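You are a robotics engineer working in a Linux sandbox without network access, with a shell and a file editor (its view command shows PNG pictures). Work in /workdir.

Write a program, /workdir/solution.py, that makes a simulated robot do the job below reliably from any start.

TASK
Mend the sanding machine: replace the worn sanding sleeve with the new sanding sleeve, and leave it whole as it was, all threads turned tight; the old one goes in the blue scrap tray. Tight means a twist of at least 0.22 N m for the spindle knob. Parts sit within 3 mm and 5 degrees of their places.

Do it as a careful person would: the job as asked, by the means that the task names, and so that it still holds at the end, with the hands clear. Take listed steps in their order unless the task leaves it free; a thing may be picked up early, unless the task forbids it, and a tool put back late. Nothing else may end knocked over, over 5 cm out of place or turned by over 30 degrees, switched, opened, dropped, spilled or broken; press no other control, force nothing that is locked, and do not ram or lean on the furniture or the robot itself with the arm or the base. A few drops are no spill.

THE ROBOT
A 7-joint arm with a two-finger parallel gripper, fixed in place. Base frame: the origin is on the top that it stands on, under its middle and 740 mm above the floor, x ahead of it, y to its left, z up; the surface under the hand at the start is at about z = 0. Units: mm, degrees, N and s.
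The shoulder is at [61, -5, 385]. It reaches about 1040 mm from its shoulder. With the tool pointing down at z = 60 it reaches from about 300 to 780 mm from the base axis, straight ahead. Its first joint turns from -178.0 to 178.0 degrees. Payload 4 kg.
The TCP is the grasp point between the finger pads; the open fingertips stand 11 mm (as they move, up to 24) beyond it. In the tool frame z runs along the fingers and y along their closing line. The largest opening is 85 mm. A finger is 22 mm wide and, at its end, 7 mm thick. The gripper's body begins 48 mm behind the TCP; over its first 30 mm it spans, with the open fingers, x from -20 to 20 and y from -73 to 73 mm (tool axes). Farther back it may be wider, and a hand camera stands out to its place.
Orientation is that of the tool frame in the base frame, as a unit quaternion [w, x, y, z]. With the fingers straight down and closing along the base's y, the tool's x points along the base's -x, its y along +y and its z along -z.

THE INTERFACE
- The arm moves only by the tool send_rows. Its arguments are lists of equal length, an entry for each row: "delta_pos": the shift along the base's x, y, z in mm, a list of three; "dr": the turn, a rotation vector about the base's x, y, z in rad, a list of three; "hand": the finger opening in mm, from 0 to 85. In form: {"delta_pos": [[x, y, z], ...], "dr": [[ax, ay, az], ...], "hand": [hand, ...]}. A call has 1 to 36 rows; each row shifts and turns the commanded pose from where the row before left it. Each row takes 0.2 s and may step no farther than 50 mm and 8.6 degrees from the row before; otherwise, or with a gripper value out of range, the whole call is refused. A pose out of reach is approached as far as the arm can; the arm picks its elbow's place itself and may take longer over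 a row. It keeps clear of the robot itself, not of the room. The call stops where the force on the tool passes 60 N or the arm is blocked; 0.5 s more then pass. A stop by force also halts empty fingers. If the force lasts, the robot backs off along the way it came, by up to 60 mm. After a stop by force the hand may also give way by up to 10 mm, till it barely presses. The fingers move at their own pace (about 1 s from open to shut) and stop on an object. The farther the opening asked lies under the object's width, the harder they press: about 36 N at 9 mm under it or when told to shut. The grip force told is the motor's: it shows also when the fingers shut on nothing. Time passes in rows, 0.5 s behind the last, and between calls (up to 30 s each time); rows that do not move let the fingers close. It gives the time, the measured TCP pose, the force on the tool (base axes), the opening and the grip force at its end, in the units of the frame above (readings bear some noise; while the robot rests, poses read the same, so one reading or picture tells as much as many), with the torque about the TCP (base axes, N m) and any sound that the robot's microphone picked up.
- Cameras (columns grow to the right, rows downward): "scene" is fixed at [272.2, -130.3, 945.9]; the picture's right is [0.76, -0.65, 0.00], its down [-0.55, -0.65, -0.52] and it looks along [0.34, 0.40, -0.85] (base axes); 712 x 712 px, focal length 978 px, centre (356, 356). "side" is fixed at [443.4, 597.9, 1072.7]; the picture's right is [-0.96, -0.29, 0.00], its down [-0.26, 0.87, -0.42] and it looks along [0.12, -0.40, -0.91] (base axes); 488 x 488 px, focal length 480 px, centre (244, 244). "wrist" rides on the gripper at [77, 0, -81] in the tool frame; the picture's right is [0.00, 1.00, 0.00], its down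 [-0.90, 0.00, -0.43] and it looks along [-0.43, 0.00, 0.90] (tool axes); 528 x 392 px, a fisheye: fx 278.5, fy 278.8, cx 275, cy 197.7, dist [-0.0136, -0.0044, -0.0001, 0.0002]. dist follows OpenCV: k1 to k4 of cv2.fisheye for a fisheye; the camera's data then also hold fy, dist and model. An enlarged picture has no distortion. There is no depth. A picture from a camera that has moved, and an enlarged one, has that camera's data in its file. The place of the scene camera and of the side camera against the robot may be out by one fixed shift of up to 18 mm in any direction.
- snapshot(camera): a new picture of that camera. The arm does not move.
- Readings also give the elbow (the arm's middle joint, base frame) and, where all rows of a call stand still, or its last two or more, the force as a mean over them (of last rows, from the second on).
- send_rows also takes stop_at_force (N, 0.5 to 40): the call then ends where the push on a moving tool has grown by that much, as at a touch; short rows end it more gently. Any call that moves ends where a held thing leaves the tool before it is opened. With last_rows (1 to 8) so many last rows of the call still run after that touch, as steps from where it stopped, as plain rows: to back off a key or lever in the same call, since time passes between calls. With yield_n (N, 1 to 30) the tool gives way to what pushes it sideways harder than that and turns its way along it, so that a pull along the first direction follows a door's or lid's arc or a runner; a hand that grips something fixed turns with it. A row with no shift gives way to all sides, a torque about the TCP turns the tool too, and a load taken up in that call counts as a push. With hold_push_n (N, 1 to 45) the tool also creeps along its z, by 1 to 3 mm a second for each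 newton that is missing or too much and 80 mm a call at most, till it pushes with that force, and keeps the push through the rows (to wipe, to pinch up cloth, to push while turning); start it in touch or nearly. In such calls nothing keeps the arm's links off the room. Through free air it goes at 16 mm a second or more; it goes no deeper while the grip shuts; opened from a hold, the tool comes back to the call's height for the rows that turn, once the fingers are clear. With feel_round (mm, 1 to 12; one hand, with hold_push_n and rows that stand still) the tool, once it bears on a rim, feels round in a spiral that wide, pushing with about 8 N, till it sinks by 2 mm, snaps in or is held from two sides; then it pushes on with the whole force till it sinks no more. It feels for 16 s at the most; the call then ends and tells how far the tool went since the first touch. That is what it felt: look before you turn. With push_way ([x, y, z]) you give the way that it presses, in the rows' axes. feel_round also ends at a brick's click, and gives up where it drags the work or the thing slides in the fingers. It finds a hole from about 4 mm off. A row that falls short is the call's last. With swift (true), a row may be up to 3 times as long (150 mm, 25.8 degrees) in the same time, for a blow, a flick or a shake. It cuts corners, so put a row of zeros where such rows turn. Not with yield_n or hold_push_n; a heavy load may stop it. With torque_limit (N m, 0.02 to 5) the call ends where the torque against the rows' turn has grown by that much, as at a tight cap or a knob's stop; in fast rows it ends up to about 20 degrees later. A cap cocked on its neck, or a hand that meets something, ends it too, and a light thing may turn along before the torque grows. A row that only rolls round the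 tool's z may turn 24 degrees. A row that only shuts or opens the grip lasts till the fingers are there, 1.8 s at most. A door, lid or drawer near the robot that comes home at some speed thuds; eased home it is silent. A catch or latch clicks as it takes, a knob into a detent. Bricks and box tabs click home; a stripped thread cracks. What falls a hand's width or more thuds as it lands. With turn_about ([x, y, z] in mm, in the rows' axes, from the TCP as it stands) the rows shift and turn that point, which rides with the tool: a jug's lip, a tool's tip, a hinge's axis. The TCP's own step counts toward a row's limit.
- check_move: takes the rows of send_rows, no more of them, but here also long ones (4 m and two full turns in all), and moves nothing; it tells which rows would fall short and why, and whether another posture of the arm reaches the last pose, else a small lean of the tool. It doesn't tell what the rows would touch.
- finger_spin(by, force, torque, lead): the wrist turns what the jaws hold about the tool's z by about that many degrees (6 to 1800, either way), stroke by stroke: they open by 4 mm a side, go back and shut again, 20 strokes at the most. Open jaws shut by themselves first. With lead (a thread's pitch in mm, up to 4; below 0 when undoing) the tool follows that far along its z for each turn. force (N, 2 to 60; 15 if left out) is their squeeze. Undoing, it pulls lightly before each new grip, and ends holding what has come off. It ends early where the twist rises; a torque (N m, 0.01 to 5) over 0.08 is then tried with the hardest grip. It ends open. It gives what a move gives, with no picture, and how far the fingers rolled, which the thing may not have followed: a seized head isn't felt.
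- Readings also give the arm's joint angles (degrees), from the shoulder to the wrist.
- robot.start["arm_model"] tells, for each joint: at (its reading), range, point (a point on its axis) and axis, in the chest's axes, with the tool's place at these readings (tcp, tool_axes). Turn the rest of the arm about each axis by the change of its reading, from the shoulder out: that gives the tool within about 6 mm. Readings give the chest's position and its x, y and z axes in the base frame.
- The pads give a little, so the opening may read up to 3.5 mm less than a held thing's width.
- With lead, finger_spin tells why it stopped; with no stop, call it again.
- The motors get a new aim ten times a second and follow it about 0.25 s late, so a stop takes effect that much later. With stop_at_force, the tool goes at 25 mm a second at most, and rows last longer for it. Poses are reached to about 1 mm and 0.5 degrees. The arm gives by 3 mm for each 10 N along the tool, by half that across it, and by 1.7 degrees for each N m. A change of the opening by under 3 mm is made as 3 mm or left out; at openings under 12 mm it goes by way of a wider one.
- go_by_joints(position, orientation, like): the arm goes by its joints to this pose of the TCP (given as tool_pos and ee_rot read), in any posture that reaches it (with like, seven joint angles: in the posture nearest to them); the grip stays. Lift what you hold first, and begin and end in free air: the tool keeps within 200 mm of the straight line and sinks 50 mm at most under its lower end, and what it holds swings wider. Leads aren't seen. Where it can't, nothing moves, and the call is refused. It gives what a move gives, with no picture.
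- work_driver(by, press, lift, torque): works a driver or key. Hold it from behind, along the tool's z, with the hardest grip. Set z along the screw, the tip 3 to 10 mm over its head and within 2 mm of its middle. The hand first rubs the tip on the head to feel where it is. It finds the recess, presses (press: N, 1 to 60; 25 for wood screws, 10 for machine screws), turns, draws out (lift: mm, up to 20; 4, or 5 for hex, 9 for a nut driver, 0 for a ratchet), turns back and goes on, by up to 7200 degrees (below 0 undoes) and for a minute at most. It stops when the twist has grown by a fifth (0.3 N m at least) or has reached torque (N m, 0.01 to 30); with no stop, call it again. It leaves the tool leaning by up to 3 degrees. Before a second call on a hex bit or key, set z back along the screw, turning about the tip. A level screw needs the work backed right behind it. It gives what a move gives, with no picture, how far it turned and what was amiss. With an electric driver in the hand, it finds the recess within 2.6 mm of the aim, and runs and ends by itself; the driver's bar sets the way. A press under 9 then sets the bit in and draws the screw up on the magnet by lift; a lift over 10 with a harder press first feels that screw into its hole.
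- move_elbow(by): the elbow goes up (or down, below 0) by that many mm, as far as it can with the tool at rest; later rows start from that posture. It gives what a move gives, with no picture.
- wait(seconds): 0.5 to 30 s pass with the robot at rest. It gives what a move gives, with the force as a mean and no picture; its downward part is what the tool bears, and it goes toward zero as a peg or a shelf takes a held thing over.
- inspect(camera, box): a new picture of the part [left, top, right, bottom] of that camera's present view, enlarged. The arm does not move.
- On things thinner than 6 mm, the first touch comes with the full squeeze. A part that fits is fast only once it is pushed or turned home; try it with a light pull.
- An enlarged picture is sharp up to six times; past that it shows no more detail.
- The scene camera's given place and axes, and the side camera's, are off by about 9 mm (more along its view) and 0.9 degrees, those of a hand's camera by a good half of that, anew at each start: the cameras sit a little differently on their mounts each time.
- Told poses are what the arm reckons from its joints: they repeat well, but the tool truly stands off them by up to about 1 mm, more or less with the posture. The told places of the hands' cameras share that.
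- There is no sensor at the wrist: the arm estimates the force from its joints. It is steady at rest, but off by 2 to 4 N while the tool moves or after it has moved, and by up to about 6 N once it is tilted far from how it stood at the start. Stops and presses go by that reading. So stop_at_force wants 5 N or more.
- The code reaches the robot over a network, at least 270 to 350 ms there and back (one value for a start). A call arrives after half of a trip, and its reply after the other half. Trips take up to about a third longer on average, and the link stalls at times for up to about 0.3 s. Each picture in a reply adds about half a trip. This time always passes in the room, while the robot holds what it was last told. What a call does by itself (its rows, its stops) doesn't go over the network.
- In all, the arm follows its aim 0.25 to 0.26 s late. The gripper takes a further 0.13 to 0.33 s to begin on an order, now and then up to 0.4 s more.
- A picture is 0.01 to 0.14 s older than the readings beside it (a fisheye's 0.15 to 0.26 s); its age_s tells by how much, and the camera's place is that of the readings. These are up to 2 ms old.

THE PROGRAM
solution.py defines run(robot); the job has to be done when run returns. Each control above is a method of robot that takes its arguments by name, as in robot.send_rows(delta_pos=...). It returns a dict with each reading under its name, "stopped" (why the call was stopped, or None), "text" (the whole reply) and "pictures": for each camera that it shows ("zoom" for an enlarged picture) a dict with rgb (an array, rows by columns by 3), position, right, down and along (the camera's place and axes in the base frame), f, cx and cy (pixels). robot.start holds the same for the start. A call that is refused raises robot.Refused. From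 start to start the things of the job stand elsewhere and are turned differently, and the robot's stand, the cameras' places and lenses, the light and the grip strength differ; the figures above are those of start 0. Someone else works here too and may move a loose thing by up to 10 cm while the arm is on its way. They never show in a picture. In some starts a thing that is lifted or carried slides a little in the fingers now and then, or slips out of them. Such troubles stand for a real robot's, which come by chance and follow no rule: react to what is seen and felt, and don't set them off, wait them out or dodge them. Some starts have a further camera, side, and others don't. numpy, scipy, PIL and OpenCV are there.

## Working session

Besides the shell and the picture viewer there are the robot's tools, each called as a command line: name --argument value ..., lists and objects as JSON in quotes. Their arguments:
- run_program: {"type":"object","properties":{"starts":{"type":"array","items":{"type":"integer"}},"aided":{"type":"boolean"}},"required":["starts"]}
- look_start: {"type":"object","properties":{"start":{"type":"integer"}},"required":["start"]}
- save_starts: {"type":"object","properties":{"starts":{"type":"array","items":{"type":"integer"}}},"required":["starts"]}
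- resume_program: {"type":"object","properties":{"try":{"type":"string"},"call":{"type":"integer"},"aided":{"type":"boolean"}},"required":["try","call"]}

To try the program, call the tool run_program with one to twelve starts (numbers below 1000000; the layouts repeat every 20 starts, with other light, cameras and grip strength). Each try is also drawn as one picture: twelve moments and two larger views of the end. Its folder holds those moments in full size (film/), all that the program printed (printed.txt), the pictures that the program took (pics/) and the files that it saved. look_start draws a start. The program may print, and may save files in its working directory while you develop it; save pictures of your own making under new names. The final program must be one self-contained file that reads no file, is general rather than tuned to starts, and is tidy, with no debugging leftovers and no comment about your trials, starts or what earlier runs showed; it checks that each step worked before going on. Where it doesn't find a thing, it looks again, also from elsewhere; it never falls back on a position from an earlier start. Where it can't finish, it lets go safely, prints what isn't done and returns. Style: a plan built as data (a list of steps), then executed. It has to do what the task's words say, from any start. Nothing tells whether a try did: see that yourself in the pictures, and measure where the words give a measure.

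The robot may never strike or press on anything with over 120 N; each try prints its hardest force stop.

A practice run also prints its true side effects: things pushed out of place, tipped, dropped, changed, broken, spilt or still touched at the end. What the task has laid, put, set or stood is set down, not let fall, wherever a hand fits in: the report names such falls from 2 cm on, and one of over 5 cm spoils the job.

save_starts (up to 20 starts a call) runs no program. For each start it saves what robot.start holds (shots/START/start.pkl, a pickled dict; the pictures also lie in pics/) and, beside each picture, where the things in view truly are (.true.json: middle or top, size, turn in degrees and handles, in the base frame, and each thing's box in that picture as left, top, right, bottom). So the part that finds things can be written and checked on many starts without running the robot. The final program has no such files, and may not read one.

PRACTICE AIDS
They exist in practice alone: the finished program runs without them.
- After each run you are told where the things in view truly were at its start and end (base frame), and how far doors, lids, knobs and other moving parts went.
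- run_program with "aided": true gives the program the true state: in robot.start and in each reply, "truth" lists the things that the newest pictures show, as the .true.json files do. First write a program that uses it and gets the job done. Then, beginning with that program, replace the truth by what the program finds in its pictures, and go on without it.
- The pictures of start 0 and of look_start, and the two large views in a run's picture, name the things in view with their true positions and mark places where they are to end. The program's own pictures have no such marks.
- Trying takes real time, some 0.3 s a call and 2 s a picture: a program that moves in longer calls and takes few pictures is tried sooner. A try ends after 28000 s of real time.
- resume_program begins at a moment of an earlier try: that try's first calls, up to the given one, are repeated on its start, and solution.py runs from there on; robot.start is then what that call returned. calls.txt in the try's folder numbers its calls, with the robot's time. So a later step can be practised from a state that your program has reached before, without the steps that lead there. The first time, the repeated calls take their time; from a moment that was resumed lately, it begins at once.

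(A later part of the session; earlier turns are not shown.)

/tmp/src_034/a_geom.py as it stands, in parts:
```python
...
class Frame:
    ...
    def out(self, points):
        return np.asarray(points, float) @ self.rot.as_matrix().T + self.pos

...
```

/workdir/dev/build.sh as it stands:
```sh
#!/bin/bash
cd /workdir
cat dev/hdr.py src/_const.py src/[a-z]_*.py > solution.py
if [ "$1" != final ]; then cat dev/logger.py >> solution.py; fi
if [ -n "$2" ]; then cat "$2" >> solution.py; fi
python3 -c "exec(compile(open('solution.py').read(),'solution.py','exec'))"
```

```bash
cd /workdir && sed -n 1260,1620p solution.py
```

```text
            raise Setback(f"something is under the {part.name}")
        place = self.let_go(45 if standing else 70)
        arm.twisted = abs(lean) > 40
        bench.places[part] = standing and self.look_at(part, at_height(place.foot, TABLE_Z)) or self.search(part)

    def pick_up(self, part, place):
        """Takes a part that stands upright, if it is still there when the hand arrives."""
        leans = range(-30, 31, 10) if part in SLEEVES else (0,)
        grip = min((hand_at(place.foot + part.grip * UP, *angles) for angles in product(grip_headings(place), leans)),
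                   key=lambda pose: self.bench.awkwardness(pose, part.clear, part))
        self.travel(grip.at(place.foot + (part.height + 36) * UP), part.clear)
        place = self.look_at(part, place.foot)
        if place is None or place.turn is not None and abs(wrap(place.turn - heading_of(grip), 60)) > 8:
            self.bench.forget(part)
            return
        self.reach_round(part, grip.at(place.foot + part.grip * UP))
        closer = None if part in SLEEVES else self.look_at(part, place.foot)
        if closer and 1.5 < level_gap(closer.foot, self.arm.tool.pos) < 6:
            self.reach_round(part, grip.at(closer.foot + part.grip * UP))
        self.close_on(part, closer or place)

    def pick_up_fallen(self, part, place):
        """Takes a part that is not upright so that the hand can right it most. Gives the lean that does so."""
        ends = [place] + ([Place(place.foot + part.height * place.axis, -place.axis)] if part in SLEEVES else [])
        floor = self.bench.floor_under(middle_of(part, place))[2]
        options = []
        for end in ends:
            tilt = angle_between(end.axis, UP)
            for side, way, lean in product([azimuth(end.axis)] if tilt < 170 else grip_headings(end)[::2], (1, -1),
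                                           np.arange(-40, MOST_LEAN + 1, 10)):
                pose = hand_at(end.foot + part.waist * end.axis, side + 90 - 90 * way, lean)
                pose = pose.at(pose.out([0, 0, -12]))
                pose = pose.raised(max(0, floor + 3 - pose.out([[-11, 0, 22], [11, 0, 22]])[:, 2].min()))
                after = 25 if part == WORN else np.clip(lean + way * tilt, -MOST_LEAN, MOST_LEAN)
                left = abs(lean - after) if part == WORN else tilt - abs(after - lean)
                cost = self.bench.awkwardness(pose, 66, part) + 3 * left + 0.01 * (lean ** 2 + after ** 2)
                options.append((cost, pose, end, lean if part in SLEEVES and left > 5 else after))
        _, pose, end, after = min(options, key=lambda option: option[0])
        self.reach_round(part, pose, 66)
        self.close_on(part, end)
        self.arm.move(self.arm.aim.raised(70), step=20)
        return after


# --------------------------------------------------------------------- job

class Job(Handler):
    """The steps of the repair. Each may be begun again after a setback."""

    def __init__(self, robot):
        super().__init__(robot)
        self.sightings = []

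    # ---- finding the machine

    def find_machine(self):
        arm = self.arm
        views = [View(picture) for picture in self.robot.start["pictures"].values()]
        trays = [view.on_level(outlines[0], TRAY_RIM / 2).mean(0)
                 for view in views if (outlines := blue_outlines(view))]
        bearings = [azimuth(tray) for tray in trays if 400 < np.hypot(*tray[:2]) < 1200][:1]
        bearings += [azimuth(arm.aim.pos) + turn for turn in (0, 45, -45, 90, -90)]
        for bearing in map(wrap, bearings):
            if abs(bearing) < 130:
                arm.face(bearing)
                if (found := find_machine(arm.look())) is not None:
                    self.bench.spindle = at_height(found, 0)
                    return
        raise Setback("the machine is not in sight")

    def sight_spindle(self):
        """Adds a picture of the throat ring and the knob to those that place the spindle and the camera."""
        bench = self.bench
        view = self.arm.look(np.vstack([circle(bench.on_spindle(TABLE_Z), THROAT_RADIUS),
                                        circle(bench.on_spindle(KNOB_TOP), 21)]), 14)
        throat, insert = find_throat(view, bench.spindle), find_insert(view, bench.on_spindle(KNOB_TOP))
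        if throat is None or insert is None:
            raise Setback("the knob and the throat ring are not both in sight")
        self.sightings.append((view, throat, insert))
        fix, foot, slack = calibrate(self.sightings, bench.spindle)
        if slack > 3:
            self.sightings.clear()
            raise Setback("the pictures of the spindle disagree")
        self.arm.fix, bench.spindle = fix, at_height(foot, 0)
        view.frame = view.told * fix
        return view

    def measure_machine(self):
        arm, bench = self.arm, self.bench
        self.look_down_on(bench.spindle)
        wide = arm.look()
        if (found := find_machine(wide)) is None:
            self.find_machine()
            raise Setback("the machine was not where it seemed to be")
        bench.spindle = at_height(found, 0)
        for swing, z in ((0, 290), (120, 240), (0, 240), (-120, 240)):
            arm.move(hand_at(bench.on_spindle(z), bench.outward + swing))
            view = self.sight_spindle()
        turn, _ = knob_turn(view, bench.on_spindle(KNOB_TOP))
        self.reach_round(KNOB, self.knob_grip(Place(bench.on_spindle(KNOB_SEAT), UP, turn), -1))
        self.sight_spindle()
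        wide.frame = wide.told * arm.fix
        bench.table_turn, bench.tray = table_turn(wide, bench.spindle), find_tray(wide)
        bench.places = {KNOB: Place(bench.on_spindle(KNOB_SEAT), UP, turn),
                        **{part: Place(bench.on_spindle(part.seat), UP) for part in (WASHER, WORN)}}

    # ---- the knob's thread

    def knob_grip(self, place, side):
        """The pose that takes the knob on the spindle by its flats, with the wrist swung far to one side."""
        heading = self.bench.outward + side * (SWING - 30)
        return hand_at(place.foot + KNOB.grip * UP, heading + wrap(place.turn - heading, 60))

    def regrip(self, back, rise=0.0):
        """Opens, rolls back by a whole number of lobes and shuts on the knob again."""
        arm = self.arm
        level = arm.aim.raised(rise)
        poses = [level, level] + arm.rolled(back, start=level)
        poses += [poses[-1]] * 3
        arm.follow(poses, [arm.asked] + [KNOB.clear - 3] * (len(poses) - 2) + [KNOB.squeeze])
        if abs(arm.opening - KNOB.width) > 6.5:
            raise Setback("the fingers lost the knob")

    def unscrew(self, place):
        """Turns the knob stroke by stroke, with a light pull after each, till it comes away."""
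        arm, foot = self.arm, place.foot
        self.reach_round(KNOB, self.knob_grip(place, -1))
        self.close_on(KNOB, place)
        self.gentle_grip = float(np.clip(NEW.width - 175 / max(arm.reading["grasp_force"], 1), 36.5, 38.5))
        for count in range(14):
            stroke = 0 if count == 0 and foot[2] > KNOB_SEAT + 5 else SWING - swing_of(arm.aim)
            rise, start = THREAD_PITCH * stroke / 360, arm.tool.pos[2]
            self.note_hold(KNOB, Place(foot, UP))
            poses = arm.rolled(stroke, rise)
            if arm.follow(poses + [poses[-1].raised(4.5)] * 2):
                raise Setback("the knob would not turn")
            if arm.tool.pos[2] - start - rise > 2.2:
                return
            foot = foot + rise * UP
            self.regrip(-2 * SWING if stroke else 0, -4.5)
        raise Setback("the knob does not come off")

    def snug(self, slack):
        """Turns on in small steps. What the wrist's torque drops by on letting go is the knob's twist."""
        arm = self.arm
        for step in range(12):
            arm.follow(arm.rolled(-4))
            if arm.twist - slack > FINAL_TWIST or (step >= 6 and arm.twist - slack < 0.15):
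                break
        loaded = arm.twist
        arm.grip(KNOB.clear)
        return loaded - arm.twist

    def screw_down(self):
        """Turns the knob down its thread till it is tight. The first stroke presses it on to catch the thread."""
        arm, bench = self.arm, self.bench
        if self.held or not bench.is_mounted(self.locate(KNOB)):
            self.mount(KNOB)
        place = bench.places[KNOB]
        self.reach_round(KNOB, self.knob_grip(place, 1))
        self.close_on(KNOB, place)
        slack, press = [arm.twist], 2.5
        arm.follow([arm.aim.raised(-press)])
        for _ in range(14):
            stroke = SWING + swing_of(arm.aim)
            if arm.follow(arm.rolled(-stroke, -THREAD_PITCH * stroke / 360), torque_limit=SEATING_TWIST):
                if swing_of(arm.aim) < 50 - SWING:
                    self.regrip(120)
                if self.snug(np.median(slack)) > LEAST_TWIST:
                    break
            self.regrip(60 * ((SWING + 1 - swing_of(arm.aim)) // 60), press)
            slack, press = slack + [arm.twist], 0.0
        else:
            raise Setback("the knob does not get tight")
        self.let_go(40)
        if self.locate(KNOB).foot[2] > KNOB_SEAT + 2.5:
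            raise Setback("the knob is not down on the washer")

    # ---- on and off the spindle

    def grasp_mounted(self, part, place):
        """Takes hold of a part on the spindle. The worn sleeve is taken at a lean that also reaches the tray."""
        bench, pos = self.bench, place.foot + part.grip * UP

        def reach(lean):
            poses = [hand_at(pos + rise * UP, bench.outward, lean) for rise in (0, 125)]
            poses.append(hand_at(at_height(bench.tray[0], 75), azimuth(bench.tray[0]), lean))
            return min(25, *map(reach_margin, poses))

        lean = max((25, 30, 35, 20, 10, 0), key=reach) if part == WORN else 0
        self.reach_round(part, self.knob_grip(place, 0) if part == KNOB else hand_at(pos, bench.outward, lean))
        self.close_on(part, place)

    def take(self, part):
        """Gets the part into the hand from wherever it is, upright unless it is scrap."""
        for _ in range(8):
            if self.held == part:
                return
            place = self.locate(part)
            if self.bench.is_mounted(place):
                self.unscrew(place) if part == KNOB else self.grasp_mounted(part, place)
                self.arm.move(self.arm.aim.raised(THREAD_TIP + 18 - self.held_place().foot[2]), step=9)
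                self.check_hold()
            elif is_upright(place):
                self.pick_up(part, place)
            else:
                lean = self.pick_up_fallen(part, place)
                if part != WORN:
                    self.park(lean)
        raise Setback(f"the {part.name} could not be picked up")

    def put_aside(self, part):
        if self.held or self.bench.is_mounted(self.locate(part)):
            self.take(part)
            self.park()

    def scrap(self, part):
        bench = self.bench
        if not self.held and bench.is_scrapped(self.locate(part)):
            return
        self.take(part)
        lean = self.upright_lean if abs(self.upright_lean) < 45 else 25
        middle = at_height(bench.tray[0], TRAY_FLOOR)
        goal = min((self.pose_over(middle, azimuth(middle) + turn, lean) for turn in range(-60, 61, 10)),
                   key=lambda pose: bench.awkwardness(pose, part.clear))
        self.travel(goal.raised(110))
        if not tray_stays(self.arm.look(), bench.tray):
            self.find_tray()
            raise Setback("the scrap tray is not where it was")
        self.arm.move(goal.raised(14), step=25)
        self.lower(goal)
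        self.let_go(70)
        if not bench.is_scrapped(self.locate(part)):
            raise Setback(f"the {part.name} is not in the tray")

    def upright_at(self, foot, heading):
        """The pose that holds the part upright with its foot there."""
        pose = hand_at([0, 0, 0], heading, self.upright_lean)
        return pose.at(foot - pose.out(self.in_hand.foot))

    def line_up(self):
        """Brings the held part down to its mouth, by what the hand camera shows of it and of the throat ring."""
        arm, bench, part = self.arm, self.bench, self.held
        heights = (THREAD_TIP + 15, part.seat)
        heading = bench.outward + max((0, 40, -40, 80, -80, 110, -110), key=lambda swing: min(
            30, *(reach_margin(self.upright_at(bench.on_spindle(z), bench.outward + swing)) for z in heights)))
        self.travel(self.upright_at(bench.on_spindle(heights[0]), heading))
        if not self.measure_hold():
            raise Setback(f"the {part.name} sits askew in the fingers")
        view = arm.look(circle(bench.on_spindle(TABLE_Z), THROAT_RADIUS), 15)
        throat, _, share = fit_circle(view, shade(view), bench.on_spindle(TABLE_Z), THROAT_RADIUS, 1, 0.12, (3, 1.2))
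        axis = throat if share > 0.3 and level_gap(throat, bench.spindle) < 2.5 else bench.spindle
        for gap in (10, 5):
            arm.move(self.upright_at(at_height(axis, part.mouth + gap), heading), step=8)
        return axis

    def slide_home(self, axis):
        """Slides the held part to its seat. Where it sticks, feels for the hole and sets the part straight."""
        arm, part = self.arm, self.held
        heading = heading_of(arm.aim)
        for force in (7, 10, 12, 12):
            if self.lower(self.upright_at(at_height(axis, part.seat), heading), force, 4) < 2.5:
                return
            arm.feel_round()
            self.measure_hold()
            axis = self.held_place().foot
            arm.move(self.upright_at(axis + 0.5 * UP, heading), step=4)
        raise Setback(f"the {part.name} does not go onto the spindle")

    def is_home(self, part, place):
        return self.bench.is_mounted(place) and place.foot[2] < part.seat + 3

    def mount(self, part):
        place = None if self.held else self.locate(part)
        if place and self.is_home(part, place):
            return
        if place and self.bench.is_mounted(place) and place.foot[2] < part.mouth - 3:
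            self.grasp_mounted(part, place)
            self.slide_home(self.bench.spindle)
        else:
            self.take(part)
            self.slide_home(self.line_up())
        self.let_go(40)
        if not self.is_home(part, self.locate(part)):
            raise Setback(f"the {part.name} is not on its seat")

    # ---- setbacks

    def recover(self):
        """Gets the hand clear. A part that is on the spindle stays there; any other is set down to be taken anew."""
        arm, part = self.arm, self.held
        if part is not None:
            place = self.held_place()
            if arm.grips and not (self.bench.is_mounted(place) and place.foot[2] < part.mouth - 3):
                if part != WORN:
                    self.park()
                return
            self.held, self.bench.last_seen[part] = None, middle_of(part, place)
        arm.grip(min(max(arm.asked, arm.opening + 20), 85))
        arm.move(aloft(arm.aim, min(arm.aim.pos[2] + 70, 260)))

    def withdraw(self):
        """Sets down what the hand still holds and draws back."""
        self.recover()
        if self.held:
            self.park()
        back = 0.8 * self.arm.aim.pos
        self.travel(aloft(hand_at(back, azimuth(back), 15), 330), 85)


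Step = namedtuple("Step", "title action arguments tries")

PLAN = [
    Step("find the machine", Job.find_machine, (), 2),
    Step("measure the machine", Job.measure_machine, (), 3),
    Step("find the scrap tray", Job.find_tray, (), 2),
    Step("find the new sleeve", Job.locate, (NEW,), 2),
    Step("unscrew the spindle knob and put it aside", Job.put_aside, (KNOB,), 4),
    Step("take off the clamping washer and put it aside", Job.put_aside, (WASHER,), 4),
    Step("pull off the worn sleeve and put it in the scrap tray", Job.scrap, (WORN,), 5),
    Step("slide the new sleeve onto the drum", Job.mount, (NEW,), 5),
    Step("put the clamping washer back", Job.mount, (WASHER,), 5),
    Step("set the knob on its thread", Job.mount, (KNOB,), 5),
    Step("screw the knob tight", Job.screw_down, (), 3),
    Step("draw the hand back", Job.withdraw, (), 2),
]


def attempt(title, *actions):
    """Runs the actions in turn. Tells whether all went well, and prints what did not."""
    try:
        for action in actions:
            action()
    except Exception as trouble:
        print(f"{title}: {trouble}")
        return False
    return True


def run(robot):
    job = Job(robot)
    for index, step in enumerate(PLAN):
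        action = partial(step.action, job, *step.arguments)
        tries = [[action]] + [[job.recover, action]] * (step.tries - 1)
        if not any(attempt(step.title, *actions) for actions in tries):
            for _ in range(3):
                if attempt("let go", job.withdraw):
                    break
            print("Not done:", "; ".join(later.title for later in PLAN[index:]))
            return
    print("Done.")
```

View /workdir/runs/039_start230/film.png

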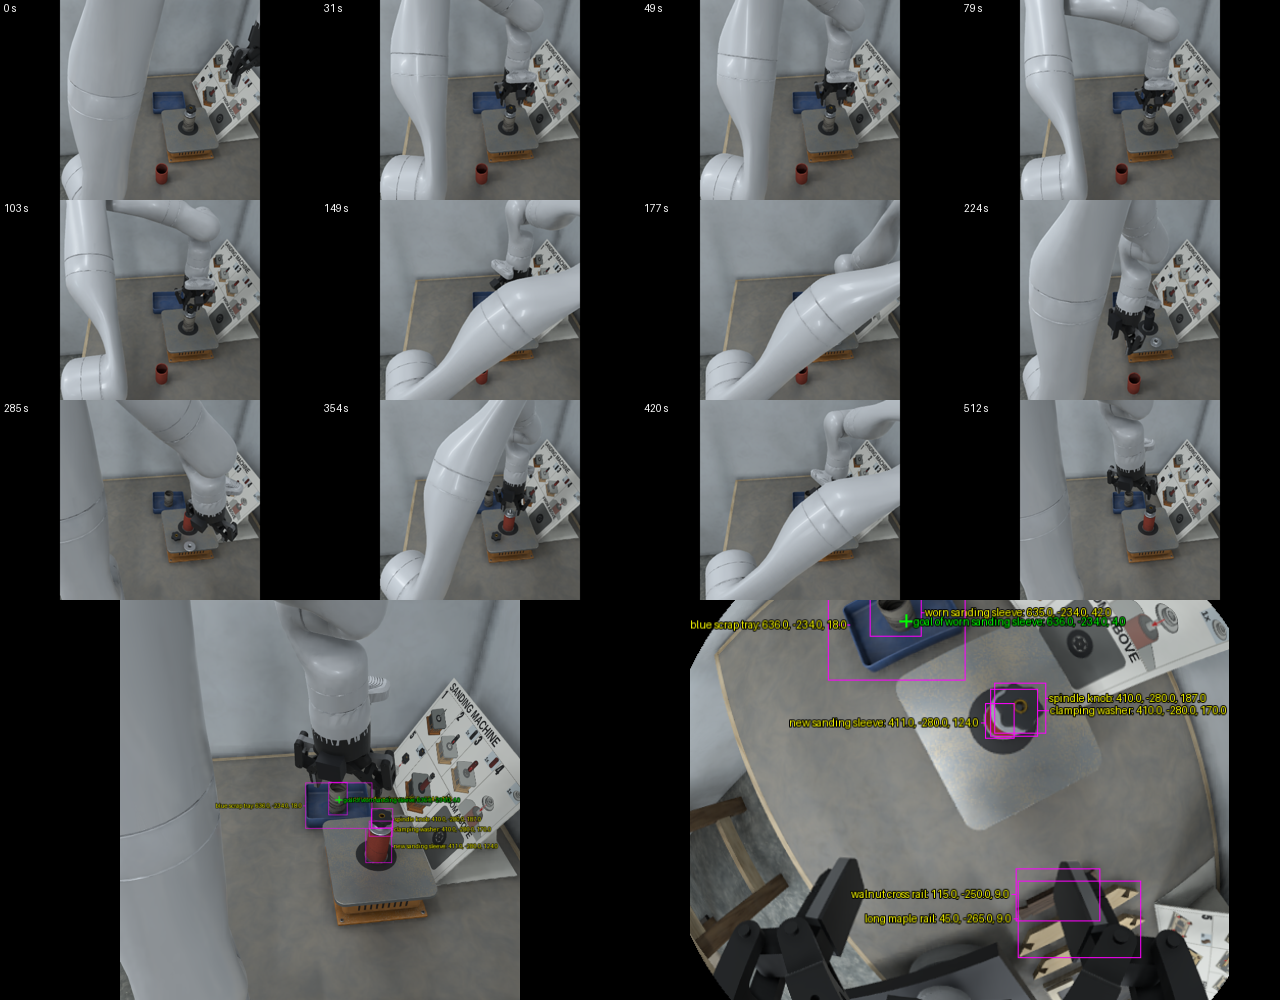

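```bash
cd /workdir && ls runs/039_start230 && head -5 runs/039_start230/calls.txt | cut -c1-300 && for s in 230 231 234; do echo == $s; grep -n -i "left the\|stopp" runs/039_start$s/calls.txt | cut -c1-260 | head -20; done
```

```text
calls.txt
film
film.png
pics
printed.txt
solution.py
1 7.0 s go_by_joints
2 7.3 s snapshot
3 9.2 s send_rows
4 9.5 s snapshot
5 11.3 s send_rows
== 230
== 231
== 234
```

```bash
cd /workdir && cat runs/039_start230/calls.txt | sed -n 115,200p | tr '\n' ';'; echo; ls runs/039_start230/pics | tr '\n' ' '; echo; cat runs/039_start230/printed.txt; cat dev/logger.py; cat dev/sum.sh
```

```text
115 261.2 s inspect;116 264.9 s send_rows;117 266.3 s send_rows;118 266.6 s inspect;119 268.4 s send_rows;120 268.8 s inspect;121 270.6 s send_rows;122 272.1 s send_rows;123 273.7 s send_rows;124 274.7 s send_rows;125 278.6 s send_rows;126 278.9 s inspect;127 281.9 s send_rows;128 282.2 s inspect;129 284.8 s send_rows;130 285.1 s inspect;131 289.2 s send_rows;132 290.6 s send_rows;133 294.4 s send_rows;134 296.2 s send_rows;135 297.9 s send_rows;136 300.2 s send_rows;137 304.2 s send_rows;138 305.9 s send_rows;139 308.9 s send_rows;140 310.4 s send_rows;141 312.0 s send_rows;142 313.2 s send_rows;143 315.3 s send_rows;144 319.4 s go_by_joints;145 321.1 s send_rows;146 321.4 s inspect;147 324.7 s send_rows;148 325.0 s inspect;149 327.6 s send_rows;150 327.9 s inspect;151 333.1 s send_rows;152 334.4 s send_rows;153 334.7 s inspect;154 336.6 s send_rows;155 336.9 s inspect;156 338.9 s send_rows;157 340.3 s send_rows;158 343.9 s send_rows;159 344.9 s send_rows;160 345.2 s inspect;161 346.1 s inspect;162 347.3 s send_rows;163 348.3 s send_rows;164 351.3 s send_rows;165 352.7 s send_rows;166 354.4 s send_rows;167 355.4 s send_rows;168 357.1 s send_rows;169 357.4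 s inspect;170 361.8 s send_rows;171 363.3 s send_rows;172 363.6 s inspect;173 366.9 s send_rows;174 367.1 s inspect;175 369.8 s send_rows;176 371.2 s send_rows;177 375.4 s send_rows;178 376.4 s send_rows;179 376.7 s inspect;180 377.6 s inspect;181 378.8 s send_rows;182 379.7 s send_rows;183 381.5 s send_rows;184 382.8 s send_rows;185 384.5 s send_rows;186 385.4 s send_rows;187 386.6 s send_rows;188 386.9 s inspect;189 390.9 s send_rows;190 393.1 s send_rows;191 394.7 s send_rows;192 395.7 s send_rows;193 401.1 s send_rows;194 407.9 s send_rows;195 412.6 s send_rows;196 419.8 s send_rows;197 425.2 s send_rows;198 432.4 s send_rows;199 438.4 s send_rows;200 445.6 s send_rows;
000_scene.json 000_scene.png 000_side.json 000_side.png 000_wrist.json 000_wrist.png 003_wrist.json 003_wrist.png 005_wrist.json 005_wrist.png 007_zoom.json 007_zoom.png 010_zoom.json 010_zoom.png 012_zoom.json 012_zoom.png 015_zoom.json 015_zoom.png 018_zoom.json 018_zoom.png 023_wrist.json 023_wrist.png 025_zoom.json 025_zoom.png 028_zoom.json 028_zoom.png 030_zoom.json 030_zoom.png 062_zoom.json 062_zoom.png 072_zoom.json 072_zoom.png 080_zoom.json 080_zoom.png 089_zoom.json 089_zoom.png 101_wrist.json 101_wrist.png 110_wrist.json 110_wrist.png 111_zoom.json 111_zoom.png 114_zoom.json 114_zoom.png 118_zoom.json 118_zoom.png 120_zoom.json 120_zoom.png 122_zoom.json 122_zoom.png 125_zoom.json 125_zoom.png 132_zoom.json 132_zoom.png 133_zoom.json 133_zoom.png 143_zoom.json 143_zoom.png 146_zoom.json 146_zoom.png 149_zoom.json 149_zoom.png 155_zoom.json 155_zoom.png 157_zoom.json 157_zoom.png 160_zoom.json 160_zoom.png 178_zoom.json 178_zoom.png 180_zoom.json 180_zoom.png 182_zoom.json 182_zoom.png 185_zoom.json 185_zoom.png 188_zoom.json 188_zoom.png 193_zoom.json 193_zoom.png 194_zoom.json 194_zoom.png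 203_zoom.json 203_zoom.png 206_zoom.json 206_zoom.png 208_zoom.json 208_zoom.png 214_zoom.json 214_zoom.png 215_zoom.json 215_zoom.png 223_zoom.json 223_zoom.png 263_zoom.json 263_zoom.png 
put the clamping washer back: the part slipped out of the fingers
Done.


# ---- dev logger (not part of the final program)
import pickle, traceback, sys, time
_run = run
height_on_spindle0, tray_cover0 = height_on_spindle, tray_cover
class _Spy:
    def __init__(s, r):
        s.tool = tool_frame(r.start); s.fits = []; s.looks = []
        s.r, s.start, s.Refused, s.f, s.n, s.seen = r, r.start, r.Refused, open('log.txt', 'w'), 0, {}
    def say(s, *a):
        s.f.write(' '.join(map(str, a)) + '\n'); s.f.flush()
    def __getattr__(s, name):
        def call(**kw):
            who = '<'.join(f.name for f in traceback.extract_stack()[::-1][1:7] if f.name not in ('follow', 'run', '_wrapped', 'call', '<module>', 'shift', 'main', 'attempt', '<genexpr>', '_run_code'))
            o = getattr(s.r, name)(**kw); s.n += 1
            line = f'{s.n} {name[:4]} {who[:60]}'
            if 'tool_pos' in o and name != 'inspect':
                t = tool_frame(o)
                line += f" t{o['time_s']} {o['tool_pos']} sw{swing_of(t):.0f} l{lean_of(t):.0f} F{o['ft_force']} M{o['moment'][2]} o{o['opening']} g{o['grasp_force']} q7 {o['joint angles'][6]}"
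                line += ' '.join([''] + [l[:200] for l in o['text'].split('\n') if not l.startswith(('chest', 'elbow', 'joints allow', 'ee_rot', 'tool_pos', 'ft_force', 'joint angles', 'grasp_force', 'opening', 'time_s', 'moment', 'mean force'))])
            s.say(line)
            if 'tool_pos' in o: s.tool = tool_frame(o)
            s.truth = o.get('truth')
            if True:
                for t in o.get('truth') or []:
                    v = (t.get('centre') or t.get('top'), t.get('tilt'))
                    if s.seen.get(t['name']) != v and 'rail' not in t['name']:
                        s.seen[t['name']] = v; s.say('      T', t['name'], v[0], *([t.get('size')] if 'leaflet' in t['name'] else []), 'yaw', t['yaw'], 'tilt', v[1], *(['rel', np.round(rel, 1).tolist()] if np.linalg.norm(rel := s.tool.into(v[0])) < 45 else []))
            return o
        return call
def _spy_on(spy, owner, name):
    f = owner[name] if isinstance(owner, dict) else getattr(owner, name)
    def short(x):
        if isinstance(x, np.ndarray): return np.round(x, 2).tolist() if x.size <= 4 else f'[{len(x)}]'
        if isinstance(x, Frame): return [short(x.pos), short(x.rot.as_rotvec(degrees=True))]
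        if isinstance(x, Part): return x.name
        if isinstance(x, (tuple, list)): return [short(y) for y in x]
        if isinstance(x, float): return round(float(x), 2)
        return x
    def _wrapped(*a, **k):
        r = f(*a, **k)
        if name == 'find_tray' and r: spy.say('    = cover', round(tray_cover0(a[0], r), 3))
        if name == 'height_on_spindle':
            v = a[0]; spy.say('    = all', [(q.name[:4], short(height_on_spindle0(v, a[1], q.rings, (176 if q == KNOB else q.seat) - 3, q.mouth + 3))) for q in (KNOB, WASHER, NEW)], 'drum', short(height_on_spindle0(v, a[1], ((18.3, 0),), 161, 167)))
        if name in ('fit_held', 'height_on_spindle'):
            v = a[0]; fr = lambda F: (F.pos, F.rot.as_rotvec())
            spy.looks.append(dict(rgb=v.rgb.astype(np.uint8), frame=fr(v.frame), focal=v.focal, middle=v.middle, truth=spy.truth, n=spy.n, spindle=a[1])) if name != 'fit_held' else None
            pickle.dump(spy.looks, open('looks.pkl', 'wb'))
        if name == 'fit_held':
            v = a[0]; fr = lambda F: (F.pos, F.rot.as_rotvec())
            spy.fits.append(dict(rgb=v.rgb.astype(np.uint8), frame=fr(v.frame), focal=v.focal, middle=v.middle, tool=fr(a[2]), rims=a[1].rims, guess=tuple(a[3]), truth=spy.truth, n=spy.n, grounded=any(f.name == 'pick_up' for f in traceback.extract_stack())))
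            pickle.dump(spy.fits, open('fits.pkl', 'wb'))
        spy.say('    =', name, short(r), *(['hand', short(a[0].in_hand)] if name == 'measure_hold' else []))
        return r
    if isinstance(owner, dict): owner[name] = _wrapped
    else: setattr(owner, name, _wrapped)
def run(robot):
    spy = _Spy(robot)
    g = globals()
    for n in SPY_FUNCS:
        if n in g: _spy_on(spy, g, n)
        elif hasattr(Job, n): _spy_on(spy, Job, n)
        elif hasattr(Arm, n): _spy_on(spy, Arm, n)
    _f = Arm.follow
    def _wrapped(self, *a, **k):
        try: return _f(self, *a, **k)
        finally:
            t = tool_frame(self.reading)
            spy.say('      d', np.round(t.pos - self.aim.pos, 1).tolist(), np.round((t.rot * self.aim.rot.inv()).as_rotvec(degrees=True), 1).tolist())
    Arm.follow = _wrapped
    import builtins
    def _p(*a):
        builtins.print(*a); spy.say('!!', *a)
        e = sys.exc_info()[1]
        if e is not None and not isinstance(e, Setback): spy.say(traceback.format_exc())
    g['print'] = _p
    _run(spy)
SPY_FUNCS = 'calibrate fit_held find_tray spot confirm measure_hold line_up lower snug height_on_spindle tray_cover pick_up_fallen'.split()
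#!/bin/bash
# usage: sum.sh 034  -> snug twists | sleeve grips | feel_rounds | sounds
for d in /workdir/runs/$1_*; do echo "${d##*start} $(grep '= snug' $d/log.txt | awk '{print $3}' | tr '\n' ' ')|$(grep -E 'grip<close_on' $d/log.txt | grep -E ' o4[1-3]\.' | grep -oE ' g[0-9.]+' | tr -d '\n') | fr$(grep -c feel_round $d/log.txt) | s$(grep -c '= confirm' $d/log.txt) | $(grep -o 'heard: [a-z]*' $d/log.txt | tr '\n' ' ')"; done
```

```bash
cd /workdir && cp solution.py /tmp/final_039.py && rm -rf /tmp/src_039 && cp -r src /tmp/src_039 && dev/build.sh dev && cat dev/lg.sh
```

```text
#!/bin/bash
# usage: lg.sh run_dir from_regex [nlines]
sed -n "/$2/,\$p" /workdir/runs/$1/log.txt | grep -v -E "^      d " | sed -E 's/stopped in row ([0-9]+): the (.{6}).*/STOP\1 \2/; s/ q7 [-0-9.]+//; s/ send / /; s/\.0([],])/\1/g; s/, /,/g; s/^([0-9]+ [^< ]+<[^< ]+<[^< ]+)<[^ ]*/\1/' | cut -c1-190 | head -${3:-60}
```

run_program --starts '[230,231,234]' --aided true

```text
start 230: the program ran to its end; ended at 424 s after 185 calls; force stops 0; side effects: none; picture: runs/040_start230/film.png
truly, at the start (base frame, mm): new sanding sleeve middle [243.0, -151.0, 38.0], turned 33.0 degrees; clamping washer middle [410.0, -280.0, 170.0], turned -180.0 degrees; spindle knob middle [410.0, -280.0, 187.0], turned -180.0 degrees; worn sanding sleeve middle [410.0, -280.0, 124.0], turned 180.0 degrees; bobbin scrap top [636.0, -234.0, 4.0], turned 176.0 degrees
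truly, at the end (base frame, mm): new sanding sleeve middle [410.0, -279.0, 124.0], turned -90.0 degrees; clamping washer middle [410.0, -280.0, 170.0], turned 179.0 degrees; spindle knob middle [410.0, -280.0, 187.0], turned -134.0 degrees; worn sanding sleeve middle [637.0, -231.0, 42.0], turned -156.0 degrees; bobbin scrap top [636.0, -234.0, 4.0], turned 176.0 degrees; walnut cross rail middle [115.0, -250.0, 9.0], turned -90.0 degrees; blue scrap tray middle [636.0, -234.0, 18.0], turned 176.0 degrees; sanding machine leaflet middle [591.0, -497.0, 133.0], turned -178.0 degrees
Done.

start 231: the program ran to its end; ended at 498 s after 224 calls; force stops 0; side effects: none; picture: runs/040_start231/film.png
truly, at the start (base frame, mm): new sanding sleeve middle [381.0, -60.0, 38.0], turned 38.0 degrees; clamping washer middle [488.0, 92.0, 170.0], turned -135.0 degrees; spindle knob middle [488.0, 92.0, 187.0], turned -135.0 degrees; worn sanding sleeve middle [488.0, 92.0, 124.0], turned -135.0 degrees; bobbin scrap top [602.0, 283.0, 4.0], turned -126.0 degrees
truly, at the end (base frame, mm): new sanding sleeve middle [488.0, 92.0, 124.0], turned 39.0 degrees; clamping washer middle [488.0, 91.0, 170.0], turned 155.0 degrees; spindle knob middle [488.0, 92.0, 187.0], turned -81.0 degrees; worn sanding sleeve middle [602.0, 284.0, 42.0], turned -101.0 degrees; bobbin scrap top [602.0, 284.0, 4.0], turned -126.0 degrees; walnut cross rail middle [258.0, -96.0, 9.0], turned -45.0 degrees; sanding machine leaflet middle [744.0, 70.0, 133.0], turned -127.0 degrees; blue scrap tray middle [602.0, 284.0, 18.0], turned -126.0 degrees; long maple rail middle [219.0, -156.0, 9.0], turned -45.0 degrees
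put the clamping washer back: the part slipped out of the fingers
Done.

start 234: the program ran to its end; ended at 479 s after 200 calls; force stops 0; side effects: none; picture: runs/040_start234/film.png
truly, at the start (base frame, mm): new sanding sleeve middle [281.0, 227.0, 38.0], turned -36.0 degrees; clamping washer middle [523.0, 127.0, 170.0], turned -135.0 degrees; spindle knob middle [523.0, 127.0, 187.0], turned -135.0 degrees; worn sanding sleeve middle [523.0, 127.0, 124.0], turned -135.0 degrees; bobbin scrap top [672.0, 308.0, 4.0], turned -134.0 degrees
truly, at the end (base frame, mm): new sanding sleeve middle [524.0, 128.0, 124.0], turned -62.0 degrees; clamping washer middle [524.0, 127.0, 170.0], turned -131.0 degrees; spindle knob middle [523.0, 127.0, 187.0], turned -25.0 degrees; worn sanding sleeve middle [673.0, 309.0, 42.0], turned -123.0 degrees; bobbin scrap top [673.0, 308.0, 4.0], turned -134.0 degrees; walnut cross rail middle [293.0, -60.0, 9.0], turned -45.0 degrees; long maple rail middle [255.0, -120.0, 9.0], turned -45.0 degrees; blue scrap tray middle [673.0, 308.0, 18.0], turned -134.0 degrees
Done.
```

```bash
cd /workdir && grep -n '!!' runs/040_start231/log.txt; n=$(grep -n '!!' runs/040_start231/log.txt | head -1 | cut -d: -f1); sed -n "$((n-45)),$((n+110))p" runs/040_start231/log.txt | grep -v -E "^      d " | sed -E 's/ q7 [-0-9.]+//; s/ send / /; s/\.0([],])/\1/g; s/, /,/g; s/^([0-9]+ [^< ]+<[^< ]+<[^< ]+)<[^ ]*/\1/' | cut -c1-230
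```

```text
284:!! put the clamping washer back: the part slipped out of the fingers
549:!! Done.
    = measure_hold True hand [[-0.73,-0.73,65.56],[0,0,-1],None]
96 insp look<line_up<mount
97 move<line_up<mount t234.1 [488.8,90.7,239.5] sw0 l0 F[-0.5,0.2,2] M-0.03 o42.6 g17.5
      T new sanding sleeve [488,90,212] yaw 39.0 tilt 0 rel [-1,0.5,27.5]
98 move<line_up<mount t235.2 [489.1,90.7,234.4] sw0 l0 F[-0.5,0.8,2.8] M-0.08 o42.6 g17.2
      T new sanding sleeve [489,91,207] yaw 39.0 tilt 0 rel [-0.2,-0.3,27.4]
    = line_up [488.18,91.42,84]
99 feel<lower<slide_home t240.7 [488.5,91.2,151.1] sw0 l0 F[-1.3,1.7,1.8] M-0.05 o42.6 g17.9 stopped in row 23: the force on the tool changed by as much as was asked; the commanded pose now lies on the row's line,as far along as t
      T new sanding sleeve [488,91,124] yaw 40.0 tilt 0 rel [-0.6,0.1,27.1]
100 feel<lower<slide_home t242.0 [488.5,91.2,151.1] sw0 l0 F[-1.6,1.1,1.7] M-0.04 o42.6 g17.5 stopped in row 2: the force on the tool changed by as much as was asked; the commanded pose now lies on the row's line,as far along as t
    = lower -0.46
101 grip<let_go<mount t243.7 [488.7,90.4,151.1] sw0 l0 F[-0.9,0.8,0.2] M-0.08 o65.0 g0.1
102 move<let_go<mount t244.7 [489,90.8,191.4] sw0 l0 F[0,0.5,-0.1] M-0.08 o65.0 g0.0
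103 move<travel<see_spindle t245.8 [489.3,90.4,233.5] sw0 l0 F[-0.2,-0.8,0.2] M0.02 o65.0 g0.0
104 move<travel<see_spindle t247.0 [531.3,99.8,262.4] sw0 l0 F[-2.3,0.8,0.2] M-0.15 o85.1 g0.0
105 insp look<see_spindle<find_mounted<search<locate<mount
    = all [('spin',[190.25,0.08]),('clam',[163.75,0.21]),('new ',[86,0.68])] drum [166.25,0.66]
    = height_on_spindle [86,0.68]
106 move<travel<pick_up t250.0 [502.8,12.5,232.1] sw-52 l0 F[-0.7,1.6,0.9] M-0.03 o46.4 g0.1
107 move<travel<pick_up t251.5 [502.5,13.7,131.6] sw-52 l-0 F[-0.7,0.6,2.1] M-0.21 o46.4 g0.0
108 insp look<spot<look_at<pick_up<take
    = spot [[0.76,[[502.39,12.96,84],[0,0,1],None]]]
109 feel<reach_round<pick_up t253.7 [502.5,13.3,112.9] sw-52 l0 F[-0.8,0.3,1.6] M-0.15 o46.4 g0.0
110 insp look<spot<look_at<pick_up<take
    = spot [[0.76,[[502.29,13.06,84],[0,0,1],None]]]
111 grip<close_on<pick_up t256.1 [502.4,13,113.3] sw-52 l0 F[-1,0.2,1.9] M-0.16 o24.7 g30.6
112 move<travel<line_up t257.5 [502.3,12.9,242.7] sw-52 l0 F[1.3,0.8,0.9] M-0.12 o24.7 g30.9
      T clamping washer [502,13,219] yaw 166.0 tilt 0 rel [-0.3,0.2,23.7]
113 move<travel<line_up t259.7 [489.4,86.3,242.4] sw-3 l0 F[-0.8,-1.2,0.8] M-0.04 o10.3 g0.0 heard: thud stopped in row 8: the held thing left the tool; the commanded pose is now the measured one
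      T new sanding sleeve [488,92,124] yaw 39.0 tilt 0
      T clamping washer [497,39,94] yaw 135.0 tilt 167
!! put the clamping washer back: the part slipped out of the fingers
114 grip<recover t261.1 [489.4,86.4,242.3] sw-3 l0 F[-1.2,-1.3,1] M-0.06 o30.4 g0.2
      T clamping washer [495,29,90] yaw 137.0 tilt 180
115 move<recover t262.1 [489.9,86.7,260.2] sw-3 l0 F[-0.5,1.1,-0.5] M-0.17 o30.4 g0.0
116 move<travel<see_spindle t263.7 [532.4,97.2,261.1] sw-3 l-0 F[-1.1,0.4,2.3] M-0.29 o85.1 g0.1
117 insp look<see_spindle<find_mounted<search<locate<mount
    = all [('spin',[178.5,0.14]),('clam',[161,0.23]),('new ',[86.5,0.65])] drum [162.25,0.67]
    = height_on_spindle [161,0.23]
118 move<travel<see_spindle t267.5 [474.7,134.6,261.8] sw92 l0 F[0.9,-0.7,0.6] M-0.35 o85.1 g0.0
119 insp look<see_spindle<find_mounted<search<locate<mount
    = all [('spin',[183.25,0.07]),('clam',[162,0.24]),('new ',[86,0.53])] drum [163.25,0.62]
    = height_on_spindle [162,0.24]
120 move<travel<look_down_on t271.9 [453.5,84.6,330] sw-0 l25 F[-1.1,1.6,-0.5] M-0.19 o85.1 g0.1
121 insp look<spot<search<locate<mount
    = spot [[0.82,[[494.9,28.34,96],[-0,-0,-1],None]]]
122 move<travel<look_down_on t275.1 [389.8,-17.2,289.2] sw-0 l22 F[-1.8,2.1,0.8] M-0.06 o85.1 g0.1
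123 insp look<spot<confirm<search
    = spot [[0.67,[[495.6,27.74,96],[-0,-0,-1],None]]]
124 move<travel<look_down_on t277.6 [533.7,-3.8,289.4] sw-0 l25 F[-2,0.4,-0.3] M0.15 o85.1 g0.0
125 insp look<spot<confirm<search
    = spot [[0.76,[[495.8,28.44,96],[-0,-0,-1],None]]]
    = confirm [[495.8,28.44,96],[-0,-0,-1],None]
126 move<travel<reach_round t281.4 [493.7,18.1,232.3] sw78 l35 F[0.1,1.5,0.8] M-0.1 o66.5 g0.0
127 move<travel<reach_round t282.9 [493.8,17.8,177.4] sw78 l60 F[0.1,0.4,1.8] M-0.19 o66.5 g0.1
128 feel<reach_round<pick_up_fallen t286.5 [493.6,17.9,107.1] sw78 l60 F[0.3,0.8,0.8] M-0.14 o66.5 g0.2
129 grip<close_on<pick_up_fallen t288.4 [493.5,17.7,107.3] sw78 l60 F[0.1,0.8,1] M-0.16 o43.3 g31.0
130 move<pick_up_fallen<take t290.0 [493.3,18,177.7] sw78 l60 F[-0.2,-0.1,-0.6] M-0.37 o43.3 g30.8
      T clamping washer [495,29,160] yaw 137.0 tilt 180 rel [-9.8,-0.2,18.5]
    = pick_up_fallen -60.0
131 move<travel<park t291.6 [493.3,18.4,233.2] sw78 l35 F[-0.1,0.1,-1.1] M-0.29 o43.3 g30.7
      T clamping washer [494,21,212] yaw 139.0 tilt 155 rel [-9.9,0.3,18.9]
132 move<travel<park t295.4 [441.9,177.7,233.1] sw109 l-35 F[-1.4,0.8,0.6] M0.19 o43.3 g30.9
      T clamping washer [454,163,224] yaw -136.0 tilt 85 rel [-10.3,-0.4,18.4]
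133 move<travel<park t296.8 [440.4,177.4,118.8] sw109 l-60 F[-2.2,0.2,1.2] M0.54 o43.3 g31.2
      T clamping washer [454,161,118] yaw -121.0 tilt 60 rel [-9.8,-0.4,18.9]
134 feel<lower<park t299.7 [440.6,176.9,105.9] sw109 l-61 F[-2.3,1,2.8] M0.37 o43.3 g30.3 stopped in row 10: the force on the tool changed by as much as was asked; the commanded pose now lies on the row's line,as far along as the 
      T clamping washer [454,160,105] yaw -121.0 tilt 59 rel [-9.8,-0.8,19.2]
135 feel<lower<park t301.2 [440.5,176.9,105.7] sw109 l-60 F[0.3,0.9,2.3] M0.11 o43.3 g30.6 stopped in row 3: the force on the tool changed by as much as was asked; the commanded pose now lies on the row's line,as far along as the 
      T clamping washer [454,161,105] yaw -120.0 tilt 58 rel [-9.8,-0,18.4]
    = lower -1.01
136 grip<let_go<park t302.9 [440.7,176.9,105.7] sw109 l-60 F[0.2,1.1,2.2] M0.1 o63.1 g0.1
      T clamping washer [448,168,90] yaw -106.0 tilt 0 rel [7.9,-0.2,17.8]
137 move<let_go<park t304.3 [440.7,176.9,175.9] sw109 l-60 F[-2,1.6,0.5] M0.42 o63.1 g0.1
138 face<travel<look_down_on t306.1 [440.4,176.9,380.3] sw109 l-35 F[-2.2,0.9,0.2] M0.29 o63.1 g0.1
139 go_b face<travel<look_down_on<search<park<take t309.8 [445.8,179.1,399.6] sw-0 l25 F[-1.9,1,-1.6] M0.07 o63.1 g0.2
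140 move<travel<look_down_on t311.0 [442.7,139.2,330.2] sw0 l25 F[-1,0.1,1.3] M0.0 o85.1 g0.0
141 insp look<spot<search<park<take
    = spot [[0.73,[[448.25,167.42,84],[0,0,1],None]]]
142 move<travel<look_down_on t313.8 [460.4,219.9,289.3] sw0 l25 F[-1.7,0,1.7] M0.19 o85.1 g0.0
143 insp look<spot<confirm<search
    = spot [[0.54,[[448.05,167.52,84],[0,0,1],None]]]
144 move<travel<look_down_on t316.0 [324.4,149.9,290.5] sw0 l18 F[-1.3,1.6,1.2] M-0.12 o85.1 g0.1
145 insp look<spot<confirm<search
    = spot [[0.59,[[448.25,167.02,84],[0,0,1],None]]]
    = confirm [[448.25,167.02,84],[0,0,1],None]
146 move<travel<pick_up t320.1 [448.1,166.8,233.2] sw90 l0 F[-2.4,-0.6,0.7] M-0.02 o46.4 g0.1
147 move<travel<pick_up t321.8 [448.3,167,131.5] sw90 l0 F[-0.6,0.6,2.1] M0.01 o46.4 g0.0
148 insp look<spot<look_at<pick_up<take
    = spot [[0.64,[[448.05,167.82,84],[0,0,1],None]]]
149 feel<reach_round<pick_up t323.9 [447.9,167.4,112.9] sw89 l0 F[-0.3,1.7,2.7] M-0.02 o46.4 g0.0
150 insp look<spot<look_at<pick_up<take
    = spot [[0.67,[[448.25,167.52,84],[0,0,1],None]]]
151 grip<close_on<pick_up t326.1 [447.9,167.6,113.2] sw89 l0 F[-0.1,1.8,2.7] M-0.03 o24.7 g31.4
152 move<travel<line_up t327.6 [448.3,167.3,242.3] sw89 l0 F[-0.3,-0.3,0] M-0.03 o24.7 g30.4
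      T clamping washer [448,167,216] yaw -106.0 tilt 0 rel [-0.2,-0.4,26.3]
153 move<travel<line_up t330.8 [488,91.6,242.4] sw0 l0 F[-1.6,1.5,1.6] M-0.08 o24.7 g31.1
      T clamping washer [488,91,217] yaw 155.0 tilt 0 rel [-0.2,0.6,25.4]
154 move<travel<line_up t331.9 [488,91.8,234.5] sw0 l0 F[-1.1,0.3,1] M-0.07 o24.7 g31.1
      T clamping washer [488,92,209] yaw 155.0 tilt 0 rel [-0.1,-0.2,25.5]
155 insp look<measure_hold<line_up<mount
      T clamping washer [488,91,208] yaw 155.0 tilt 0 rel [-0.3,0.8,26.5]
    = fit_held [[[-0.26,-0.64,32.78],[0,-0.01,-1],None],0.73]
    = measure_hold True hand [[-0.26,-0.64,32.78],[0,-0.01,-1],None]
156 insp look<line_up<mount
157 move<line_up<mount t334.3 [487.7,90.2,232.5] sw0 l0 F[-0.9,1,1.5] M-0.13 o24.7 g30.9
      T clamping washer [488,90,207] yaw 155.0 tilt 0 rel [0.2,0.3,25.5]
158 move<line_up<mount t335.3 [488.2,91.9,227.9] sw0 l0 F[-1.4,0.6,1.1] M-0.18 o24.7 g30.5
      T clamping washer [488,92,202] yaw 155.0 tilt 0 rel [-0.3,-0.1,25.9]
    = line_up [488.2,91.5,84]
```

```bash
cd /workdir && dev/sum.sh 040; grep -h "left the" runs/03[2-9]_*/log.txt runs/040_*/log.txt 2>/dev/null | sed -E 's/ q7 [-0-9.]+//; s/ send / /; s/\.0([],])/\1/g; s/, /,/g' | cut -c1-220
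```

```text
230 0.64 | g17.3 g16.4 | fr0 | s2 | 
231 0.08 0.51 | g17.6 g17.4 g31.0 | fr0 | s3 | heard: thud 
234 0.03 0.91 | g16.7 g19.7 | fr0 | s2 | 
104 move<travel<line_up t250.1 [416.3,-141.4,210.3] sw-21 l0 F[0.6,1,-1.5] M-0.07 o37.6 g0.0 stopped in row 4: the held thing left the tool; the commanded pose is now the measured one
62 move<travel<park<put_aside t179.4 [601.6,93.4,242.1] sw-23 l-0 F[0.3,1.8,0.4] M0.01 o10.4 g0.1 stopped in row 4: the held thing left the tool; the commanded pose is now the measured one
113 move<travel<line_up t259.7 [489.4,86.3,242.4] sw-3 l0 F[-0.8,-1.2,0.8] M-0.04 o10.3 g0.0 heard: thud stopped in row 8: the held thing left the tool; the commanded pose is now the measured one
```

```bash
cd /workdir && python3 - <<'E'
import re,glob,ast,collections
# in-hand positions of held things over time in aided whole runs
for f in sorted(glob.glob('runs/0[2-4]*_start*/log.txt')):
    rows=open(f).read().split('\n')
    cur=None; seq=collections.defaultdict(list); held=None; out=[]
    for l in rows:
        m=re.match(r'(\d+) (\w+) (\S+) .* o([\d.]+) g([\d.]+)',l)
        if m:
            n,who,o,g=int(m[1]),m[3],float(m[4]),float(m[5])
            if g<3:
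                for k,v in seq.items():
                    if len(v)>2:
                        z=[a[2] for a in v]; x=[a[0] for a in v]
                        if max(z)-min(z)>3 or max(x)-min(x)>3.5: out.append((k,n,[(a[0],a[2]) for a in v]))
                seq.clear()
            cur=(n,g)
        m=re.match(r'\s+T (.*?) \[.* rel (\[.*\])',l)
        if m and cur and cur[1]>3: seq[m[1]].append(ast.literal_eval(m[2]))
    for o in out:
        if 'knob' in o[0] and len(o[2])>14: o=(o[0],o[1],o[2][-10:])
        print(f.split('/')[1],o[0][:8],o[1],str(o[2]).replace(' ','')[:200])
E
```

```text
021_start70 spindle  37 [(-0.3,16.3),(0.1,16.9),(0.4,17.2),(-0.1,16.9),(-0.3,17.5),(-0.1,18.0),(-0.2,18.2),(0.2,18.7),(-0.5,18.5),(-0.6,18.4),(-0.0,13.7),(-0.3,13.9),(-0.2,13.8)]
029_start86 worn san 85 [(-11.4,24.7),(-11.0,24.6),(-11.4,24.9),(-11.5,24.3),(-11.7,24.2),(-13.3,27.9),(-11.8,24.8),(-12.3,24.5),(-11.5,24.8)]
029_start86 new sand 112 [(-0.2,28.1),(-0.3,27.6),(-0.1,30.8),(-0.1,30.7),(0.1,30.4),(-0.1,30.7),(-0.4,30.9),(-1.0,30.9),(-0.6,31.0),(-0.2,30.1),(-0.3,30.1)]
029_start89 spindle  51 [(0.5,17.9),(0.4,18.0),(1.3,18.3),(0.9,19.0),(0.3,18.7),(0.1,18.3),(0.3,18.7),(0.1,14.4),(0.1,14.3),(0.2,14.7)]
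029_start95 worn san 112 [(-11.2,25.1),(-11.4,24.5),(-10.4,25.4),(-11.3,25.4),(-11.1,25.3),(-11.4,24.8),(-11.2,25.2),(-11.0,25.3),(-12.0,25.0),(-12.0,25.3),(-11.9,25.3),(-11.9,25.0),(-11.0,25.1),(-11.2,23.9),(-11.5,24.5),(-11
040_start230 new sand 113 [(-4.4,26.5),(-9.0,31.6),(-8.5,31.7),(-8.3,31.7),(-9.1,31.2),(-8.8,31.1),(-8.9,30.9),(-8.5,31.6),(-9.2,31.4)]
040_start234 spindle  56 [(1.1,16.5),(1.7,16.9),(1.2,17.4),(0.5,16.9),(0.2,17.4),(0.3,17.7),(1.0,17.9),(0.2,18.6),(-0.3,13.3),(0.3,12.6),(-0.2,12.8),(-0.1,12.9)]
```

```bash
cd /workdir && ls runs/040_start231/pics | tr '\n' ' ' | cut -c1-1500
```

```text
000_scene.json 000_scene.png 000_side.json 000_side.png 000_wrist.json 000_wrist.png 003_wrist.json 003_wrist.png 005_wrist.json 005_wrist.png 007_zoom.json 007_zoom.png 010_zoom.json 010_zoom.png 012_zoom.json 012_zoom.png 015_zoom.json 015_zoom.png 018_zoom.json 018_zoom.png 023_wrist.json 023_wrist.png 025_zoom.json 025_zoom.png 028_zoom.json 028_zoom.png 030_zoom.json 030_zoom.png 062_zoom.json 062_zoom.png 072_zoom.json 072_zoom.png 080_zoom.json 080_zoom.png 089_zoom.json 089_zoom.png 101_wrist.json 101_wrist.png 110_wrist.json 110_wrist.png 111_zoom.json 111_zoom.png 115_zoom.json 115_zoom.png 121_zoom.json 121_zoom.png 122_zoom.json 122_zoom.png 133_zoom.json 133_zoom.png 136_zoom.json 136_zoom.png 138_zoom.json 138_zoom.png 146_zoom.json 146_zoom.png 148_zoom.json 148_zoom.png 150_zoom.json 150_zoom.png 153_zoom.json 153_zoom.png 155_zoom.json 155_zoom.png 173_zoom.json 173_zoom.png 175_zoom.json 175_zoom.png 177_zoom.json 177_zoom.png 180_zoom.json 180_zoom.png 183_zoom.json 183_zoom.png 188_zoom.json 188_zoom.png 189_zoom.json 189_zoom.png 198_zoom.json 198_zoom.png 201_zoom.json 201_zoom.png 203_zoom.json 203_zoom.png 209_zoom.json 209_zoom.png 210_zoom.json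 210_zoom.png 218_zoom.json 218_zoom.png 261_zoom.json 261_zoom.png 
```

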